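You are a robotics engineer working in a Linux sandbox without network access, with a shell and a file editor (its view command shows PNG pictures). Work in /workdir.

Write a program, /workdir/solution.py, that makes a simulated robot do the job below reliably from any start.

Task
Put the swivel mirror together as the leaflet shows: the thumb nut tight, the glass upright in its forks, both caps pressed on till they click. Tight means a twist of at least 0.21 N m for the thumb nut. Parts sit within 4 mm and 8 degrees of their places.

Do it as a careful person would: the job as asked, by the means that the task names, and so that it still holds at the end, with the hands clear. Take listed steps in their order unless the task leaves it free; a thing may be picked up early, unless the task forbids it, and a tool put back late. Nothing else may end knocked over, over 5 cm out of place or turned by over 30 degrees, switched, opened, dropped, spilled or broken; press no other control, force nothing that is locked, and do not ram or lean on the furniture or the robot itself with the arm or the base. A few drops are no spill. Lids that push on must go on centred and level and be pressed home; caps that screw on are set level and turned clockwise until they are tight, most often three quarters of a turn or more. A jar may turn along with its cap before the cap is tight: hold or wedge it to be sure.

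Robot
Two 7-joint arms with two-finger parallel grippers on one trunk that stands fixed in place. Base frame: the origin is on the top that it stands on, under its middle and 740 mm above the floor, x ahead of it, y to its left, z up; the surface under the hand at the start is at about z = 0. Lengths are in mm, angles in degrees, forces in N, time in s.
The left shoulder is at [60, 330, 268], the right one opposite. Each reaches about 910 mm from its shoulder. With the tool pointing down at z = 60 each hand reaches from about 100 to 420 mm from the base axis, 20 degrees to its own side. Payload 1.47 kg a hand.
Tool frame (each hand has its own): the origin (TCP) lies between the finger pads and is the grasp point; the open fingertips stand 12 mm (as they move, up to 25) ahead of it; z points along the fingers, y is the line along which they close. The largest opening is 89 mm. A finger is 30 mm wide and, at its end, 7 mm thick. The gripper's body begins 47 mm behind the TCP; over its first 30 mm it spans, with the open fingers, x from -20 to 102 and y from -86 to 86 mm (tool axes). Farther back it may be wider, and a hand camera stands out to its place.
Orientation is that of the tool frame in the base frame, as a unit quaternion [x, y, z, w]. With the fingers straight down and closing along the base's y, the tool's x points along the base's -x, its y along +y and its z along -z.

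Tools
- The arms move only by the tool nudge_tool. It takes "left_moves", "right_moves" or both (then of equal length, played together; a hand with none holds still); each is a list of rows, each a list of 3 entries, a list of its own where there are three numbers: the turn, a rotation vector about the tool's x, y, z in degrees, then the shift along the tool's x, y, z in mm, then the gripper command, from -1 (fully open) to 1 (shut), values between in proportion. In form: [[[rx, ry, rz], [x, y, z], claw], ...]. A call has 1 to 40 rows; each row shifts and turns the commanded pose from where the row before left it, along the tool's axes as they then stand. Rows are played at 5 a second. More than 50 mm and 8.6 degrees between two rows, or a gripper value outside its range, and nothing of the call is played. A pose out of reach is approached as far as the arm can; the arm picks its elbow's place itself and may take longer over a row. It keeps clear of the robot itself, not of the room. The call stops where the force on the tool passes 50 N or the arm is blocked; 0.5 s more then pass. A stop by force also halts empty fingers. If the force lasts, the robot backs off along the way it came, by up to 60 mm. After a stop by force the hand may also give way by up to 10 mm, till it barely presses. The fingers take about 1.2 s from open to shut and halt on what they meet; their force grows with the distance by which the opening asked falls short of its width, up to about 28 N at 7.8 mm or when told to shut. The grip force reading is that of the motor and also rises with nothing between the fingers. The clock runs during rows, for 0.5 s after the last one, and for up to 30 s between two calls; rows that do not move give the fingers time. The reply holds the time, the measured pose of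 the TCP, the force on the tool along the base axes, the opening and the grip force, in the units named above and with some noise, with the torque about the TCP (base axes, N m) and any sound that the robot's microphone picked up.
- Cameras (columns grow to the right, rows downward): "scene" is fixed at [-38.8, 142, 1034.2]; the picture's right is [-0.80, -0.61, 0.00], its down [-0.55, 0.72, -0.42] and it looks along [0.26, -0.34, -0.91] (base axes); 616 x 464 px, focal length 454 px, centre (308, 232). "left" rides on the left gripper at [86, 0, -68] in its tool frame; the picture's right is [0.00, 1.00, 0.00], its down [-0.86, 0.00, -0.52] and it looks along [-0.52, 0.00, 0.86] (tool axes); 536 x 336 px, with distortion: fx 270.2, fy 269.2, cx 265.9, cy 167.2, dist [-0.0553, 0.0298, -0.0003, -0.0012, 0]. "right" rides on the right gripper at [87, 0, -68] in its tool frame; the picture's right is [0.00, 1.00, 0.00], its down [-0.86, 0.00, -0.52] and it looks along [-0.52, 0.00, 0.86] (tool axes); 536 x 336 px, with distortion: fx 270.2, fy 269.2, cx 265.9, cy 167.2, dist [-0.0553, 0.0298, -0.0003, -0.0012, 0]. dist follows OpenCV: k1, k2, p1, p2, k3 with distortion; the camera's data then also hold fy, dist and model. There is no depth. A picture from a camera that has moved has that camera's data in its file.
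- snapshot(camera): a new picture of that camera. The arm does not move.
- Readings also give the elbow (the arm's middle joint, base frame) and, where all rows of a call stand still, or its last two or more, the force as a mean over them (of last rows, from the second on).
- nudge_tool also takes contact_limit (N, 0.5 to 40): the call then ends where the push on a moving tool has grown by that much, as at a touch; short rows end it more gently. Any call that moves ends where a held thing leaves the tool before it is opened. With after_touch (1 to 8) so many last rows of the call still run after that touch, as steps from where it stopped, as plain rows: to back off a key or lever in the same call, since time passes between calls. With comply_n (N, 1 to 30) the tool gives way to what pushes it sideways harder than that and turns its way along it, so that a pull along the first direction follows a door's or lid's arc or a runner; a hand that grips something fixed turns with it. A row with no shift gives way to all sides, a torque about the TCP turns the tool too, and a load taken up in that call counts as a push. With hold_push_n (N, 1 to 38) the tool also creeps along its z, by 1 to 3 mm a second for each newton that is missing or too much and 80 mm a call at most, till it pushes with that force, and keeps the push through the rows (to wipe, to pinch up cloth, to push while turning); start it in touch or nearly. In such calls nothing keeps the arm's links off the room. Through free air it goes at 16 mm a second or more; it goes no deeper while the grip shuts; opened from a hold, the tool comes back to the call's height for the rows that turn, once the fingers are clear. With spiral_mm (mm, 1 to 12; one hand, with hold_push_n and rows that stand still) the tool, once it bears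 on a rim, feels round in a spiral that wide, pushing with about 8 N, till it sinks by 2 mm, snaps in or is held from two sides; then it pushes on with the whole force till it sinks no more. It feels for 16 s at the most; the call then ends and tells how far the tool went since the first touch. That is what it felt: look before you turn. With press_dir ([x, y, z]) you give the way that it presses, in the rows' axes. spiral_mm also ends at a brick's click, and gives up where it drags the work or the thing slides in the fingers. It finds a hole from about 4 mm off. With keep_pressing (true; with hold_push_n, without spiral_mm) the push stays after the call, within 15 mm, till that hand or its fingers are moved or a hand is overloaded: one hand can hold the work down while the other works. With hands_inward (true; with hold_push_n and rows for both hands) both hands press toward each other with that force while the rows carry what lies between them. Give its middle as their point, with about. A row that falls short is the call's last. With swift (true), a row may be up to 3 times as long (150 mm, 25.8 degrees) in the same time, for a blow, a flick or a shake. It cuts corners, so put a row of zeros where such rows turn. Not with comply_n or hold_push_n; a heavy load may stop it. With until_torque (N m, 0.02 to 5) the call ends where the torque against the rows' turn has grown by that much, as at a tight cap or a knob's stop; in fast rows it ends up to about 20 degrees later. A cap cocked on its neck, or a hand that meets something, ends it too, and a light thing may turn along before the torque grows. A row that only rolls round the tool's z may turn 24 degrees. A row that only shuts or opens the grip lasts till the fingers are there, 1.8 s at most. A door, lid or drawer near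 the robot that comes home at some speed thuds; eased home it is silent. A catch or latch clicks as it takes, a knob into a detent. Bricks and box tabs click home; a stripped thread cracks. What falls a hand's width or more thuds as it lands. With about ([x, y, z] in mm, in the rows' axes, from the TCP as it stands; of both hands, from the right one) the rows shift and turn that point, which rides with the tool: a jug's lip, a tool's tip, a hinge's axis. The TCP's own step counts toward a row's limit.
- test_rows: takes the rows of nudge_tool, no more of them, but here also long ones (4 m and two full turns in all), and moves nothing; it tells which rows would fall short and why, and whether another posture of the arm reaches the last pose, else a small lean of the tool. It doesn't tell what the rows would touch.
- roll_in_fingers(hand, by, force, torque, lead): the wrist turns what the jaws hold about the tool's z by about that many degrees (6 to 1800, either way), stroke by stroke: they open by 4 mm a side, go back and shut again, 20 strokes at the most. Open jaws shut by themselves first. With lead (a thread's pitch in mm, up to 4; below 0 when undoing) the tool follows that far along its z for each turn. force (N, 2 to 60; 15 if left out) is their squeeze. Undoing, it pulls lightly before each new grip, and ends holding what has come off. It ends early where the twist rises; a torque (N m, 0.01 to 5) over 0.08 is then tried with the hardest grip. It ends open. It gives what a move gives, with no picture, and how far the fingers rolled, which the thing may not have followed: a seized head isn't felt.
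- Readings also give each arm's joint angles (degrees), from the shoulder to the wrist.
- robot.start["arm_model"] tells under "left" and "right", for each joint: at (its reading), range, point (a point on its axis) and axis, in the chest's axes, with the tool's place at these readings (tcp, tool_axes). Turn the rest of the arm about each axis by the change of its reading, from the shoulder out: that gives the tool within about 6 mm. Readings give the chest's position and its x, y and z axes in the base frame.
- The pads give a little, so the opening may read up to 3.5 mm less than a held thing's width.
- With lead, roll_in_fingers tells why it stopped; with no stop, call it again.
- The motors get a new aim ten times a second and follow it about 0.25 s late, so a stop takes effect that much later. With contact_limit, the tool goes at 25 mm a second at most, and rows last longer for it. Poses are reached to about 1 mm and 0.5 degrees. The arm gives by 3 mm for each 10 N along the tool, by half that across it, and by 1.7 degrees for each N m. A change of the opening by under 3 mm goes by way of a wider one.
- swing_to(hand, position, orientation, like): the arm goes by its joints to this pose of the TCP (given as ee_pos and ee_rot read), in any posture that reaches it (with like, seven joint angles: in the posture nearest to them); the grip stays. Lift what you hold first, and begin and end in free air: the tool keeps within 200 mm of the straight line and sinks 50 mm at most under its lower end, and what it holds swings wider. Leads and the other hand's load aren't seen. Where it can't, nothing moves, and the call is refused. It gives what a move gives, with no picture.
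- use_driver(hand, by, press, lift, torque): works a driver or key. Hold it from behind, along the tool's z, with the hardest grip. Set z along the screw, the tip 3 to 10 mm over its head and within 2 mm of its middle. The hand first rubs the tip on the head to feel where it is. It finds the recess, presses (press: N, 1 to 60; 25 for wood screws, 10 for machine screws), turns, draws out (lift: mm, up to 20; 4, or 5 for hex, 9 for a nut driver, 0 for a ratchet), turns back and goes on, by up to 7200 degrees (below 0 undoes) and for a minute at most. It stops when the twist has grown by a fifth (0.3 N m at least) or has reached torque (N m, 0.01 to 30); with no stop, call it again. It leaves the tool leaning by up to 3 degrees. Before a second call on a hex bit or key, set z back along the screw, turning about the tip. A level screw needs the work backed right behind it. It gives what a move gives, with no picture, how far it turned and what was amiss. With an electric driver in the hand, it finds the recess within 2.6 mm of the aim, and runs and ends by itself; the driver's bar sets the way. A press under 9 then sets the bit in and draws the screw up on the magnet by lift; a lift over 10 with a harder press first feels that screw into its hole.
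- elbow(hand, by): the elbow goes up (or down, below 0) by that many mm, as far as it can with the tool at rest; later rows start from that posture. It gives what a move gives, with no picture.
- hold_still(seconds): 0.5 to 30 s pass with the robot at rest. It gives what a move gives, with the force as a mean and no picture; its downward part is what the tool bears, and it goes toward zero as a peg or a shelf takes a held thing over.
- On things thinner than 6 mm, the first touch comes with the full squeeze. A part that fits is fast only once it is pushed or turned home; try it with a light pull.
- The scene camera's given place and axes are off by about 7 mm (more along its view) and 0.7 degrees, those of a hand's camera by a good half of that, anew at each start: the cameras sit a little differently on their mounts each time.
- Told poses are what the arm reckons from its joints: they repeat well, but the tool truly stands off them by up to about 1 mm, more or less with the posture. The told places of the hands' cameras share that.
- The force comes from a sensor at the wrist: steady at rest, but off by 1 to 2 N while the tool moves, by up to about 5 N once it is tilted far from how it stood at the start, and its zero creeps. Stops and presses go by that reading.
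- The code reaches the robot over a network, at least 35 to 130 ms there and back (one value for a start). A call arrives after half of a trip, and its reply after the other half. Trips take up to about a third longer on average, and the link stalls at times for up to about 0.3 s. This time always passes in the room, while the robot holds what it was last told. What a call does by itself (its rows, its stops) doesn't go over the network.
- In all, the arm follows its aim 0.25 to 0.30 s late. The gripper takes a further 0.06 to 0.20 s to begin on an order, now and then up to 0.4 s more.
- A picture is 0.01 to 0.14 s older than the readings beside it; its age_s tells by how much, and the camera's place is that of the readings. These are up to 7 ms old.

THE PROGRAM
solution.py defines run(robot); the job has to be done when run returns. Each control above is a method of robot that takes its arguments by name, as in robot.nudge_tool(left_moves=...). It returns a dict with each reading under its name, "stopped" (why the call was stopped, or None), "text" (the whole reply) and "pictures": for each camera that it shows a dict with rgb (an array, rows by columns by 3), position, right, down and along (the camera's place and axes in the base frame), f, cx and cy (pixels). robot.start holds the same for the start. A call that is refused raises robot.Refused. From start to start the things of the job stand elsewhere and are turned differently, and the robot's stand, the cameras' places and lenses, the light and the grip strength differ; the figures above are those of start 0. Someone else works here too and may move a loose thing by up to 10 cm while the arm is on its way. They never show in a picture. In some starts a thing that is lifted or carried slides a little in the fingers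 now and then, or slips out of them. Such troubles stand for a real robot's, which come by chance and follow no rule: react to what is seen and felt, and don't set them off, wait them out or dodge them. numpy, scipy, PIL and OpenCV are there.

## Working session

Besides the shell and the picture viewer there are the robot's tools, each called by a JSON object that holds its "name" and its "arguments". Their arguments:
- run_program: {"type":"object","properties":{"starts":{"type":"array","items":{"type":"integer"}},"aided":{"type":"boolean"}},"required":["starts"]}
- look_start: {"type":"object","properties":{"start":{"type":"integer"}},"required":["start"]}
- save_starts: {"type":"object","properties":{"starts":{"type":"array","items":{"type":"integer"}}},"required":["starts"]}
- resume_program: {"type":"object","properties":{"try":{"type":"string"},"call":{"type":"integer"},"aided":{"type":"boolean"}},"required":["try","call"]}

Start 0 reads:
time: 0.0
left_ee_pos: [454.0, -88.4, 300.3]
left_ee_rot: [0.001, 1.0, 0.001, 0.0]
left_force: [0.0, 0.0, 0.0]
left_wrist_torque: [0.0, 0.0, 0.0]
left_opening: 88.9
left_finger_force: 0.1
left_joint angles: [42.2, 19.8, 5.8, 79.5, -2.0, 80.8, -132.1]
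left_elbow: [167.0, 226.2, 526.1]
right_ee_pos: [385.2, -512.0, 319.0]
right_ee_rot: [0.0, 1.0, 0.0, 0.0]
right_force: [0.0, 0.0, 0.0]
right_wrist_torque: [0.0, 0.0, 0.0]
right_opening: 88.9
right_finger_force: 0.0
right_joint angles: [-63.5, -23.9, 27.8, 122.3, 11.2, 79.3, 140.2]
right_elbow: [48.0, -251.0, 555.0]
chest position: [-0.1, 0.1, 267.9]
chest axes: [[1.0, 0.0, 0.0], [0.0, 1.0, 0.0], [0.0, 0.0, 1.0]]
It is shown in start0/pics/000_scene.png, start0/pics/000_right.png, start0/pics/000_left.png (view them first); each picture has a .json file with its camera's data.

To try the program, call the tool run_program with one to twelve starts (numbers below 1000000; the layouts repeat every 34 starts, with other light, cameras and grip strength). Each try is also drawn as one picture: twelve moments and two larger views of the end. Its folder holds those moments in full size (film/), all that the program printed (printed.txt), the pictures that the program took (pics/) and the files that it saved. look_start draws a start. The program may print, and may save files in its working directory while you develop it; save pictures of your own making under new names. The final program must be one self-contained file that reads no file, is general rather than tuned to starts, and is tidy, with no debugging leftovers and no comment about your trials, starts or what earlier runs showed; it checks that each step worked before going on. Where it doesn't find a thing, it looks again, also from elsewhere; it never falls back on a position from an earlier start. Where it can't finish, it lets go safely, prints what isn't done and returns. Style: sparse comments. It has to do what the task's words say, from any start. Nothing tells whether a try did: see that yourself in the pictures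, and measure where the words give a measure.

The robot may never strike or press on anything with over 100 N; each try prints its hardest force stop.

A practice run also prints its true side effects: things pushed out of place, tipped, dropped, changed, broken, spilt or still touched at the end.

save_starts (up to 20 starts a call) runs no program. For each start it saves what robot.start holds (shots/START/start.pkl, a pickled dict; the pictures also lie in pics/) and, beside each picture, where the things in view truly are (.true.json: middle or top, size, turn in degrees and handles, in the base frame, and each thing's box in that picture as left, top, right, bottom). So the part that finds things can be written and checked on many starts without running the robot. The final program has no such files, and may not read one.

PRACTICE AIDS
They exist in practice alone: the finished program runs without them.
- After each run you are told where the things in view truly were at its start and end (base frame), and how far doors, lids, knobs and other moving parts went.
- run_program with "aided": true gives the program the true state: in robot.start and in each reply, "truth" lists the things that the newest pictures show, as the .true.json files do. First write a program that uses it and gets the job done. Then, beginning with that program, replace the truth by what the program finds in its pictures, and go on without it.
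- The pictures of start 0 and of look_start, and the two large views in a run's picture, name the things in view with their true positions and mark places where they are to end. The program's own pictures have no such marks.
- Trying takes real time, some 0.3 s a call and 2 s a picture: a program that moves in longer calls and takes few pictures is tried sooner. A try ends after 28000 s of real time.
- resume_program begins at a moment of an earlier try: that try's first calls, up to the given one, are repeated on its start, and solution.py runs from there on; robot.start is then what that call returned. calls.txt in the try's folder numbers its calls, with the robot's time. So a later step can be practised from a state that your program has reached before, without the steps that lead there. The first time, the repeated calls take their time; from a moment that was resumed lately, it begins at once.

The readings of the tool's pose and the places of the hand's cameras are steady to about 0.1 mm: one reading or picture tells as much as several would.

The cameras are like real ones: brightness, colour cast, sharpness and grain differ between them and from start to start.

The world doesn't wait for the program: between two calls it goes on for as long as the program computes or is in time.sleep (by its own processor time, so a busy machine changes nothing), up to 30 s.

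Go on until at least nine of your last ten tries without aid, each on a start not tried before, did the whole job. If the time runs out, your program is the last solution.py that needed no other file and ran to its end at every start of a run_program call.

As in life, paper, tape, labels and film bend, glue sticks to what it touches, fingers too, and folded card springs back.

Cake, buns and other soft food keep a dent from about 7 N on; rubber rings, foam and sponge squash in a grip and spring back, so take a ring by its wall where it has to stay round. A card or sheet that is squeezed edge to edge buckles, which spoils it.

```bash
cd /workdir; ls -laR . | head -50; for f in start0/pics/*.json; do echo $f; cat $f; echo; done; nproc; free -g; python3 -V; pip list 2>/dev/null
```

```text
.:
total 16
drwxr-xr-x  4 agent agent 4096 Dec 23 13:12 .
drwxr-xr-x 22 root  root  4096 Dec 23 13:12 ..
drwxr-xr-x  2 agent agent 4096 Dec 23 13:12 pics
drwxr-xr-x  3 agent agent 4096 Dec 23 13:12 start0

./pics:
total 8
drwxr-xr-x 2 agent agent 4096 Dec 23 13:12 .
drwxr-xr-x 4 agent agent 4096 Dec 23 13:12 ..

./start0:
total 12
drwxr-xr-x 3 agent agent 4096 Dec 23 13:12 .
drwxr-xr-x 4 agent agent 4096 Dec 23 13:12 ..
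drwxr-xr-x 2 agent agent 4096 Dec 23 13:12 pics

./start0/pics:
total 832
drwxr-xr-x 2 agent agent   4096 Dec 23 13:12 .
drwxr-xr-x 3 agent agent   4096 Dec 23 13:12 ..
-rw-r--r-- 1 agent agent    272 Jan  1  1970 000_left.json
-rw-r--r-- 1 agent agent 256817 Jan  1  1970 000_left.png
-rw-r--r-- 1 agent agent    273 Jan  1  1970 000_right.json
-rw-r--r-- 1 agent agent 193375 Jan  1  1970 000_right.png
-rw-r--r-- 1 agent agent    195 Jan  1  1970 000_scene.json
-rw-r--r-- 1 agent agent 374659 Jan  1  1970 000_scene.png
start0/pics/000_left.json
{"position": [367.9, -89.2, 367.9], "right": [0.0011, 1.0, 0.0011], "down": [0.8572, -0.0014, 0.5149], "along": [0.5149, 0.0004, -0.8572], "f": 270.2, "cx": 265.9, "cy": 167.2, "fy": 269.2, "dist": [-0.0553, 0.0298, -0.0003, -0.0012, 0], "model": "radial", "age_s": 0.049}
start0/pics/000_right.json
{"position": [299.1, -512.1, 387.9], "right": [0.0001, 1.0, 0.0004], "down": [0.8566, -0.0003, 0.5159], "along": [0.5159, 0.0003, -0.8566], "f": 270.2, "cx": 265.9, "cy": 167.2, "fy": 269.2, "dist": [-0.0553, 0.0298, -0.0003, -0.0012, 0], "model": "radial", "age_s": 0.034}
start0/pics/000_scene.json
{"position": [-38.8, 142.0, 1034.2], "right": [-0.7957, -0.6057, 0.0], "down": [-0.5488, 0.721, -0.423], "along": [0.2562, -0.3366, -0.9061], "f": 453.6, "cx": 308.0, "cy": 232.0, "age_s": 0.052}
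2
               total        used        free      shared  buff/cache   available
Mem:               3           0           3           0           0           3
Swap:              0           0           0
Python 3.13.15
```

View /workdir/start0/pics/000_scene.png

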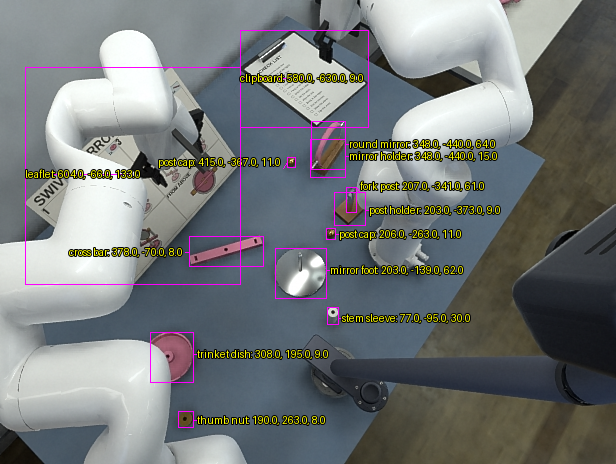

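View /workdir/start0/pics/000_right.png

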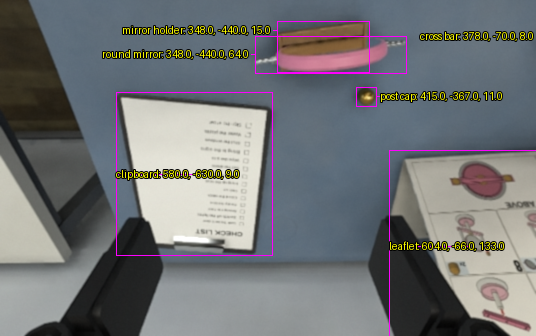

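View /workdir/start0/pics/000_left.png

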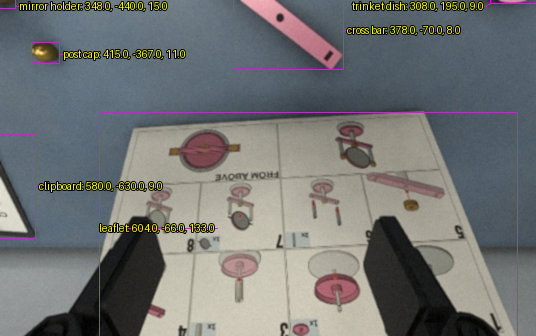

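{"name": "save_starts", "arguments": {"starts": [0,1,2,3,4,5,6,7,8,9,10,11,12,13,14,15,16,17,18,19]}}

```text
shots/0: start.pkl, pics/000_scene.true.json, pics/000_right.true.json, pics/000_left.true.json
shots/1: start.pkl, pics/000_scene.true.json, pics/000_right.true.json, pics/000_left.true.json
shots/2: start.pkl, pics/000_scene.true.json, pics/000_right.true.json, pics/000_left.true.json
shots/3: start.pkl, pics/000_scene.true.json, pics/000_right.true.json, pics/000_left.true.json
shots/4: start.pkl, pics/000_scene.true.json, pics/000_right.true.json, pics/000_left.true.json
shots/5: start.pkl, pics/000_scene.true.json, pics/000_right.true.json, pics/000_left.true.json
shots/6: start.pkl, pics/000_scene.true.json, pics/000_right.true.json, pics/000_left.true.json
shots/7: start.pkl, pics/000_scene.true.json, pics/000_right.true.json, pics/000_left.true.json
shots/8: start.pkl, pics/000_scene.true.json, pics/000_right.true.json, pics/000_left.true.json
shots/9: start.pkl, pics/000_scene.true.json, pics/000_right.true.json, pics/000_left.true.json
shots/10: start.pkl, pics/000_scene.true.json, pics/000_right.true.json, pics/000_left.true.json
shots/11: start.pkl, pics/000_scene.true.json, pics/000_right.true.json, pics/000_left.true.json
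shots/12: start.pkl, pics/000_scene.true.json, pics/000_right.true.json, pics/000_left.true.json
shots/13: start.pkl, pics/000_scene.true.json, pics/000_right.true.json, pics/000_left.true.json
shots/14: start.pkl, pics/000_scene.true.json, pics/000_right.true.json, pics/000_left.true.json
shots/15: start.pkl, pics/000_scene.true.json, pics/000_right.true.json, pics/000_left.true.json
shots/16: start.pkl, pics/000_scene.true.json, pics/000_right.true.json, pics/000_left.true.json
shots/17: start.pkl, pics/000_scene.true.json, pics/000_right.true.json, pics/000_left.true.json
shots/18: start.pkl, pics/000_scene.true.json, pics/000_right.true.json, pics/000_left.true.json
shots/19: start.pkl, pics/000_scene.true.json, pics/000_right.true.json, pics/000_left.true.json
```

{"name": "save_starts", "arguments": {"starts": [20,21,22,23,24,25,26,27,28,29,30,31,32,33]}}

```text
shots/20: start.pkl, pics/000_scene.true.json, pics/000_right.true.json, pics/000_left.true.json
shots/21: start.pkl, pics/000_scene.true.json, pics/000_right.true.json, pics/000_left.true.json
shots/22: start.pkl, pics/000_scene.true.json, pics/000_right.true.json, pics/000_left.true.json
shots/23: start.pkl, pics/000_scene.true.json, pics/000_right.true.json, pics/000_left.true.json
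shots/24: start.pkl, pics/000_scene.true.json, pics/000_right.true.json, pics/000_left.true.json
shots/25: start.pkl, pics/000_scene.true.json, pics/000_right.true.json, pics/000_left.true.json
shots/26: start.pkl, pics/000_scene.true.json, pics/000_right.true.json, pics/000_left.true.json
shots/27: start.pkl, pics/000_scene.true.json, pics/000_right.true.json, pics/000_left.true.json
shots/28: start.pkl, pics/000_scene.true.json, pics/000_right.true.json, pics/000_left.true.json
shots/29: start.pkl, pics/000_scene.true.json, pics/000_right.true.json, pics/000_left.true.json
shots/30: start.pkl, pics/000_scene.true.json, pics/000_right.true.json, pics/000_left.true.json
shots/31: start.pkl, pics/000_scene.true.json, pics/000_right.true.json, pics/000_left.true.json
shots/32: start.pkl, pics/000_scene.true.json, pics/000_right.true.json, pics/000_left.true.json
shots/33: start.pkl, pics/000_scene.true.json, pics/000_right.true.json, pics/000_left.true.json
```

```bash
cd /workdir; ls -R shots/0; cat shots/0/pics/000_scene.true.json; echo; python3 -c "
import pickle
d=pickle.load(open('shots/0/start.pkl','rb'))
for k,v in d.items():
    if k=='pictures':
        for c,p in v.items(): print(c,{a:(b if a!='rgb' else b.shape) for a,b in p.items()})
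    else: print(k,repr(v))
"; python3 -c "
import numpy, scipy, cv2, PIL; print(numpy.__version__, scipy.__version__, cv2.__version__, PIL.__version__)"; python3 -c "import torch" ; python3 -c "import mujoco"; python3 -c "import matplotlib"; which gcc g++
```

```text
shots/0:
pics
start.pkl

shots/0/pics:
000_left.json
000_left.png
000_left.true.json
000_right.json
000_right.png
000_right.true.json
000_scene.json
000_scene.png
000_scene.true.json
{"time_s": 0.0, "things": [{"name": "mirror foot", "centre": [203.0, -139.0, 62.0], "size": [124.0, 124.0, 124.0], "yaw": -161.0, "tilt": 0, "foot_top_z": [0.0, 124.0], "box": [275, 248, 326, 298]}, {"name": "trinket dish", "centre": [308.0, 195.0, 9.0], "size": [108.0, 108.0, 18.0], "yaw": 119.0, "tilt": 0, "foot_top_z": [0.0, 18.0], "box": [150, 332, 193, 382]}, {"name": "stem sleeve", "centre": [77.0, -95.0, 30.0], "size": [22.0, 22.0, 60.0], "yaw": 19.0, "tilt": 0, "foot_top_z": [0.0, 60.0], "box": [327, 307, 338, 324]}, {"name": "cross bar", "centre": [378.0, -70.0, 8.0], "size": [176.0, 22.0, 16.0], "yaw": -124.0, "tilt": 0, "foot_top_z": [0.0, 16.0], "box": [189, 236, 263, 266]}, {"name": "fork post", "centre": [207.0, -341.0, 61.0], "size": [16.0, 16.0, 115.0], "yaw": -97.0, "tilt": 0, "foot_top_z": [3.0, 118.0], "box": [346, 187, 356, 212]}, {"name": "round mirror", "centre": [348.0, -440.0, 64.0], "size": [166.0, 14.0, 120.0], "yaw": -83.0, "tilt": 1, "foot_top_z": [3.0, 125.0], "box": [311, 121, 345, 169]}, {"name": "thumb nut", "centre": [190.0, 263.0, 8.0], "size": [30.0, 30.0, 15.0], "yaw": 33.0, "tilt": 0, "foot_top_z": [0.0, 15.0], "box": [178, 411, 193, 427]}, {"name": "post cap", "centre": [206.0, -263.0, 11.0], "size": [23.0, 23.0, 22.0], "yaw": 102.0, "tilt": 0, "foot_top_z": [0.0, 22.0], "box": [326, 228, 335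, 239]}, {"name": "post cap", "centre": [415.0, -367.0, 11.0], "size": [23.0, 23.0, 22.0], "yaw": -47.0, "tilt": 0, "foot_top_z": [0.0, 22.0], "box": [287, 157, 295, 167]}, {"name": "leaflet", "centre": [604.0, -66.0, 133.0], "size": [420.0, 193.0, 265.0], "yaw": -86.0, "tilt": 0, "foot_top_z": [0.0, 265.0], "box": [25, 67, 240, 284]}, {"name": "mirror holder", "centre": [348.0, -440.0, 15.0], "size": [108.0, 44.0, 30.0], "yaw": -83.0, "tilt": 0, "foot_top_z": [0.0, 30.0], "box": [310, 139, 345, 177]}, {"name": "post holder", "centre": [203.0, -373.0, 9.0], "size": [120.0, 50.0, 18.0], "yaw": -97.0, "tilt": 0, "foot_top_z": [0.0, 18.0], "box": [334, 192, 365, 225]}, {"name": "clipboard", "centre": [580.0, -630.0, 9.0], "size": [228.0, 320.0, 18.0], "yaw": -96.0, "tilt": 0, "foot_top_z": [0.0, 18.0], "box": [240, 30, 368, 127]}]}
stopped None
text 'time: 0.0\nleft_ee_pos: [454.0, -88.4, 300.3]\nleft_ee_rot: [0.001, 1.0, 0.001, 0.0]\nleft_force: [0.0, 0.0, 0.0]\nleft_wrist_torque: [0.0, 0.0, 0.0]\nleft_opening: 88.9\nleft_finger_force: 0.1\nleft_joint angles: [42.2, 19.8, 5.8, 79.5, -2.0, 80.8, -132.1]\nleft_elbow: [167.0, 226.2, 526.1]\nright_ee_pos: [385.2, -512.0, 319.0]\nright_ee_rot: [0.0, 1.0, 0.0, 0.0]\nright_force: [0.0, 0.0, 0.0]\nright_wrist_torque: [0.0, 0.0, 0.0]\nright_opening: 88.9\nright_finger_force: 0.0\nright_joint angles: [-63.5, -23.9, 27.8, 122.3, 11.2, 79.3, 140.2]\nright_elbow: [48.0, -251.0, 555.0]\nchest position: [-0.1, 0.1, 267.9]\nchest axes: [[1.0, 0.0, 0.0], [0.0, 1.0, 0.0], [0.0, 0.0, 1.0]]'
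time 0.0
left_ee_pos [454.0, -88.4, 300.3]
left_ee_rot [0.001, 1.0, 0.001, 0.0]
left_force [0.0, 0.0, 0.0]
left_wrist_torque [0.0, 0.0, 0.0]
left_opening 88.9
left_finger_force 0.1
left_joint angles [42.2, 19.8, 5.8, 79.5, -2.0, 80.8, -132.1]
left_elbow [167.0, 226.2, 526.1]
right_ee_pos [385.2, -512.0, 319.0]
right_ee_rot [0.0, 1.0, 0.0, 0.0]
right_force [0.0, 0.0, 0.0]
right_wrist_torque [0.0, 0.0, 0.0]
right_opening 88.9
right_finger_force 0.0
right_joint angles [-63.5, -23.9, 27.8, 122.3, 11.2, 79.3, 140.2]
right_elbow [48.0, -251.0, 555.0]
chest position [-0.1, 0.1, 267.9]
chest axes [[1.0, 0.0, 0.0], [0.0, 1.0, 0.0], [0.0, 0.0, 1.0]]
scene {'position': array([ -38.8,  142. , 1034.2]), 'right': array([-0.7957, -0.6057,  0.    ]), 'down': array([-0.5488,  0.721 , -0.423 ]), 'along': array([ 0.2562, -0.3366, -0.9061]), 'f': 453.6, 'cx': 308.0, 'cy': 232.0, 'age_s': 0.052, 'rgb': (464, 616, 3)}
right {'position': array([ 299.1, -512.1,  387.9]), 'right': array([1.e-04, 1.e+00, 4.e-04]), 'down': array([ 8.566e-01, -3.000e-04,  5.159e-01]), 'along': array([ 5.159e-01,  3.000e-04, -8.566e-01]), 'f': 270.2, 'cx': 265.9, 'cy': 167.2, 'fy': 269.2, 'dist': array([-0.0553,  0.0298, -0.0003, -0.0012,  0.    ]), 'model': 'radial', 'age_s': 0.034, 'rgb': (336, 536, 3)}
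left {'position': array([367.9, -89.2, 367.9]), 'right': array([0.0011, 1.    , 0.0011]), 'down': array([ 0.8572, -0.0014,  0.5149]), 'along': array([ 5.149e-01,  4.000e-04, -8.572e-01]), 'f': 270.2, 'cx': 265.9, 'cy': 167.2, 'fy': 269.2, 'dist': array([-0.0553,  0.0298, -0.0003, -0.0012,  0.    ]), 'model': 'radial', 'age_s': 0.049, 'rgb': (336, 536, 3)}
arm_model {'left': {'at': [42.2, 19.83, 5.77, 79.54, -1.99, 80.8, -132.11], 'range': [[-175.0, 175.0], [-116.0, 118.0], [-175.0, 175.0], [-3.0, 181.0], [-175.0, 175.0], [-95.0, 178.0], [-175.0, 175.0]], 'point': [[60.0, 330.0, 0.0], [60.0, 330.0, 0.0], [133.6, 263.2, 275.7], [166.5, 226.3, 257.9], [403.3, -32.2, 279.2], [403.3, -32.2, 279.2], [454.1, -88.5, 182.1]], 'axis': [[0.0, 0.0, -1.0], [0.6717, 0.7408, 0.0], [-0.2514, 0.2279, -0.9407], [0.7383, 0.6736, -0.0341], [-0.6611, 0.7328, 0.1612], [0.7425, 0.6698, 0.0001], [0.0008, -0.001, 1.0]], 'slides': [False, False, False, False, False, False, False], 'tcp': [454.0, -88.3, 32.3], 'tool_axes': [[-1.0, 0.0011, 0.0008], [0.0011, 1.0, 0.001], [-0.0008, 0.001, -1.0]]}, 'right': {'at': [-63.45, -23.95, 27.83, 122.35, 11.15, 79.28, 140.21], 'range': [[-175.0, 175.0], [-116.0, 118.0], [-175.0, 175.0], [-3.0, 181.0], [-175.0, 175.0], [-95.0, 178.0], [-175.0, 175.0]], 'point': [[60.0, -330.0, 0.0], [60.0, -330.0, 0.0], [6.8, -223.6, 267.8], [47.7, -250.6, 286.7], [326.7, -463.5, 297.8], [326.7, -463.5, 297.8], [385.2, -512.2, 200.8]], 'axis': [[0.0, 0.0, 1.0], [0.8946, 0.4469, 0.0], [-0.1814, 0.3631, 0.9139], [0.6004, 0.7769, -0.1895], [0.755, -0.6288, -0.1857], [0.64, 0.7683, 0.0005], [0.0006, 0.0002, -1.0]], 'slides': [False, False, False, False, False, False, False], 'tcp': [385.3, -512.1, 51.0], 'tool_axes': [[-1.0, 0.0002, -0.0006], [0.0002, 1.0, 0.0002], [0.0006, 0.0002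, -1.0]]}}
2.3.5 1.16.1 4.12.0 12.3.0Traceback (most recent call last):
  File "<string>", line 1, in <module>
    import torch
ModuleNotFoundError: No module named 'torch'
Traceback (most recent call last):
  File "<string>", line 1, in <module>
    import matplotlib
ModuleNotFoundError: No module named 'matplotlib'
which: no gcc in (/usr/local/sbin:/usr/local/bin:/usr/sbin:/usr/bin:/sbin:/bin)
which: no g++ in (/usr/local/sbin:/usr/local/bin:/usr/sbin:/usr/bin:/sbin:/bin)
```

```bash
cd /workdir; mkdir -p dev view; python3 -c "
import mujoco; print(mujoco.__version__)"; python3 -m pip list 2>/dev/null; cat > dev/starts.py <<'E'
import json,pickle,numpy as np,cv2
for s in range(34):
    T={}
    for c in ['scene','left','right']:
        for t in json.load(open(f'shots/{s}/pics/000_{c}.true.json'))['things']:
            T[(t['name'],tuple(t['centre']))]=t
    d=pickle.load(open(f'shots/{s}/start.pkl','rb'))
    print('==',s,d['left_ee_pos'],d['right_ee_pos'],d['pictures']['scene']['position'],d['pictures']['scene']['along'],d['chest position'])
    for k in sorted(T):
        t=T[k]; print('   ',t['name'],[int(x) for x in t['centre']],[int(x) for x in t['size']],int(t['yaw']),t['tilt'], {a:b for a,b in t.items() if a not in('name','centre','size','yaw','tilt','box','foot_top_z')} or '')
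E
python3 dev/starts.py > dev/starts.txt; head -130 dev/starts.txt
python3 - <<'E'
import cv2,numpy as np
for k in range(0,36,9):
    ims=[cv2.imread(f'shots/{s%34}/pics/000_scene.png') for s in range(k,k+9)]
    cv2.imwrite(f'view/sc{k//9}.png',np.vstack([np.hstack(ims[i:i+3]) for i in (0,3,6)]))
E
```

```text
3.10.0
== 0 [454.0, -88.4, 300.3] [385.2, -512.0, 319.0] [ -38.8  142.  1034.2] [ 0.2562 -0.3366 -0.9061] [-0.1, 0.1, 267.9]
    clipboard [580, -630, 9] [228, 320, 18] -96 0 
    cross bar [378, -70, 8] [176, 22, 16] -124 0 
    fork post [207, -341, 61] [16, 16, 115] -97 0 
    leaflet [604, -66, 133] [420, 193, 265] -86 0 
    mirror foot [203, -139, 62] [124, 124, 124] -161 0 
    mirror holder [348, -440, 15] [108, 44, 30] -83 0 
    post cap [206, -263, 11] [23, 23, 22] 102 0 
    post cap [415, -367, 11] [23, 23, 22] -47 0 
    post holder [203, -373, 9] [120, 50, 18] -97 0 
    round mirror [348, -440, 64] [166, 14, 120] -83 1 
    stem sleeve [77, -95, 30] [22, 22, 60] 19 0 
    thumb nut [190, 263, 8] [30, 30, 15] 33 0 
    trinket dish [308, 195, 9] [108, 108, 18] 119 0 
== 1 [440.0, 143.2, 254.9] [426.2, -180.9, 281.1] [1156.9 -891.3  971.8] [-0.5509  0.5478 -0.6297] [0.1, -0.0, 267.9]
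    cross bar [293, 34, 8] [176, 22, 16] 67 0 
    fork post [657, 30, 61] [16, 16, 115] -31 0 
    fork post [712, -3, 61] [16, 16, 115] -31 0 
    leaflet [425, 320, 133] [420, 193, 265] -5 0 
    mirror foot [470, -102, 62] [124, 124, 124] 56 0 
    mirror holder [613, 135, 15] [108, 44, 30] 9 0 
    post cap [591, -170, 11] [23, 23, 22] -58 0 
    post cap [870, -37, 11] [23, 23, 22] 178 0 
    post holder [685, 13, 9] [120, 50, 18] -31 0 
    round mirror [612, 135, 64] [166, 14, 120] 9 1 
    stem sleeve [145, -207, 30] [22, 22, 60] 164 0 
    thumb nut [103, 43, 8] [30, 30, 15] -14 0 
    trinket dish [255, -143, 9] [108, 108, 18] 87 0 
== 2 [405.1, 223.9, 267.3] [455.5, -83.3, 244.3] [ 189.2 -811.5  432. ] [ 0.1619  0.9114 -0.3783] [-0.0, -0.2, 268.0]
    clipboard [630, -380, 9] [228, 320, 18] -96 0 
    cross bar [462, 365, 8] [176, 22, 16] 90 0 
    fork post [232, -3, 61] [16, 16, 115] -115 0 
    fork post [260, 54, 61] [16, 16, 115] -115 0 
    leaflet [655, 147, 133] [420, 193, 265] -86 0 
    mirror foot [451, 133, 62] [124, 124, 124] 77 0 
    mirror holder [480, -66, 15] [108, 44, 30] -62 0 
    post cap [113, -171, 11] [23, 23, 22] -48 0 
    post cap [297, -321, 11] [23, 23, 22] 141 0 
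    post holder [246, 25, 9] [120, 50, 18] -115 0 
    round mirror [480, -65, 64] [166, 14, 120] -62 1 
    stem sleeve [369, 339, 30] [22, 22, 60] 60 0 
    thumb nut [318, 147, 8] [30, 30, 15] 46 0 
    trinket dish [190, 198, 9] [108, 108, 18] -153 0 
== 3 [385.1, -69.2, 342.2] [68.5, -730.6, 249.6] [-366.3 -831.9  663.4] [ 0.6039  0.5952 -0.5301] [0.1, 0.2, 268.0]
    cross bar [230, 251, 8] [176, 22, 16] 105 0 
    fork post [198, -323, 61] [16, 16, 115] -85 0 
    fork post [204, -387, 61] [16, 16, 115] -85 0 
    leaflet [674, -207, 133] [420, 193, 265] -94 0 
    mirror foot [421, -253, 62] [124, 124, 124] 114 0 
    post cap [258, -252, 11] [23, 23, 22] -132 0 
    post cap [301, -461, 11] [23, 23, 22] -20 0 
    round mirror [391, -470, 64] [166, 14, 120] -89 1 
    stem sleeve [186, -16, 30] [22, 22, 60] -100 0 
    thumb nut [458, 62, 8] [30, 30, 15] 145 0 
    trinket dish [312, -3, 9] [108, 108, 18] 87 0 
== 4 [389.8, -38.2, 299.3] [68.2, -730.1, 251.7] [ -677.1 -1069.1   695.8] [ 0.6674  0.615  -0.4199] [0.1, -0.2, 268.0]
    cross bar [281, 88, 8] [176, 22, 16] 129 0 
    fork post [179, -402, 61] [16, 16, 115] -91 0 
    fork post [179, -338, 61] [16, 16, 115] -91 0 
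    leaflet [553, -337, 133] [420, 193, 265] -100 0 
    mirror foot [315, -275, 62] [124, 124, 124] 43 0 
    post cap [97, -437, 11] [23, 23, 22] 158 0 
    post cap [211, -519, 11] [23, 23, 22] -11 0 
    post holder [179, -370, 9] [120, 50, 18] -91 0 
    round mirror [380, -492, 64] [166, 14, 120] -90 1 
    trinket dish [207, -86, 9] [108, 108, 18] -2 0 
== 5 [386.5, 254.6, 294.3] [462.0, -24.1, 323.1] [-115.2   94.1 1032.1] [ 0.3779  0.0259 -0.9255] [0.0, 0.0, 267.9]
    cross bar [283, 357, 8] [176, 22, 16] 20 0 
    fork post [175, 16, 61] [16, 16, 115] -117 0 
    fork post [204, 73, 61] [16, 16, 115] -117 0 
    leaflet [616, 115, 133] [420, 193, 265] -97 0 
    mirror foot [364, 112, 62] [124, 124, 124] 176 0 
    mirror holder [447, -68, 15] [108, 44, 30] -86 0 
    post cap [244, 139, 11] [23, 23, 22] -80 0 
    post cap [415, -274, 11] [23, 23, 22] 173 0 
    post holder [189, 45, 9] [120, 50, 18] -117 0 
    round mirror [447, -67, 64] [166, 14, 120] -86 1 
    stem sleeve [465, 161, 30] [22, 22, 60] -3 0 
    thumb nut [303, 234, 8] [30, 30, 15] 29 0 
    trinket dish [347, 501, 9] [108, 108, 18] 177 0 
== 6 [462.0, -19.4, 272.5] [186.3, -709.5, 317.8] [ 114.3 -304.8 1138.2] [ 0.2118  0.1878 -0.9591] [0.0, 0.2, 268.2]
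    cross bar [271, 116, 8] [176, 22, 16] -157 0 
    fork post [161, -344, 61] [16, 16, 115] -84 0 
    leaflet [665, -193, 133] [420, 193, 265] -88 0 
    mirror foot [342, -298, 62] [124, 124, 124] 87 0 
    mirror holder [367, -481, 15] [108, 44, 30] -71 0 
    post cap [255, -480, 11] [23, 23, 22] 109 0 
    post cap [409, -592, 11] [23, 23, 22] -177 0 
    round mirror [366, -481, 64] [166, 14, 120] -71 1 
    stem sleeve [397, 231, 30] [22, 22, 60] -106 0 
    thumb nut [415, -42, 8] [30, 30, 15] 175 0 
    trinket dish [283, -58, 9] [108, 108, 18] -21 0 
== 7 [362.2, 146.4, 333.3] [422.9, -187.9, 246.5] [1089.6 -417.1  814.1] [-0.592   0.4025 -0.6983] [-0.1, 0.1, 268.0]
    cross bar [234, 101, 8] [176, 22, 16] -27 0 
    fork post [633, -106, 61] [16, 16, 115] 15 0 
    fork post [694, -90, 61] [16, 16, 115] 15 0 
    leaflet [587, 311, 133] [420, 193, 265] 1 0 
    mirror foot [450, 21, 62] [124, 124, 124] -92 0 
    post cap [568, -5, 11] [23, 23, 22] -169 0 
    post cap [677, 22, 11] [23, 23, 22] 34 0 
    post holder [664, -98, 9] [120, 50, 18] 15 0 
    round mirror [824, 19, 64] [166, 14, 120] 10 1 
    stem sleeve [260, -21, 30] [22, 22, 60] 55 0 
    thumb nut [301, -137, 8] [30, 30, 15] -84 0 
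    trinket dish [495, -167, 9] [108, 108, 18] 123 0 
== 8 [385.3, -68.5, 337.3] [432.8, -472.2, 291.9] [ -41.1   -8.7 1055.9] [ 0.311  -0.0774 -0.9473] [-0.3, 0.0, 268.1]
    clipboard [630, -580, 9] [228, 320, 18] -96 0 
    cross bar [178, 148, 8] [176, 22, 16] -51 0 
    fork post [288, -313, 61] [16, 16, 115] -88 0 
    fork post [290, -377, 61] [16, 16, 115] -88 0 
    leaflet [621, -80, 133] [420, 193, 265] -95 0 
    mirror foot [192, -99, 62] [124, 124, 124] 71 0 
    mirror holder [439, -340, 15] [108, 44, 30] -82 0 
    post cap [377, -409, 11] [23, 23, 22] -154 0 
    post holder [289, -345, 9] [120, 50, 18] -88 0 
    round mirror [439, -340, 64] [166, 14, 120] -82 1 
    stem sleeve [345, 192, 30] [22, 22, 60] 128 0 
    thumb nut [417, 305, 8] [30, 30, 15] 118 0 
    trinket dish [391, -46, 9] [108, 108, 18] -131 0 
== 9 [461.7, 452.7, 257.0] [508.1, -84.6, 338.9] [-134.5  763.3  803.7] [ 0.4019 -0.4691 -0.7864] [0.1, -0.1, 268.1]
    clipboard [630, -280, 9] [228, 320, 18] -96 0 
    cross bar [342, 520, 8] [176, 22, 16] 87 0 
    fork post [292, 8, 61] [16, 16, 115] -96 0 
    fork post [298, 72, 61] [16, 16, 115] -96 0 
    leaflet [657, 114, 133] [420, 193, 265] -90 0 
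    mirror foot [254, 254, 62] [124, 124, 124] 37 0 
    mirror holder [456, -53, 15] [108, 44, 30] -64 0 
    post cap [374, 18, 11] [23, 23, 22] -7 0 
    post holder [295, 40, 9] [120, 50, 18] -96 0 
    round mirror [455, -53, 64] [166, 14, 120] -64 1 
```

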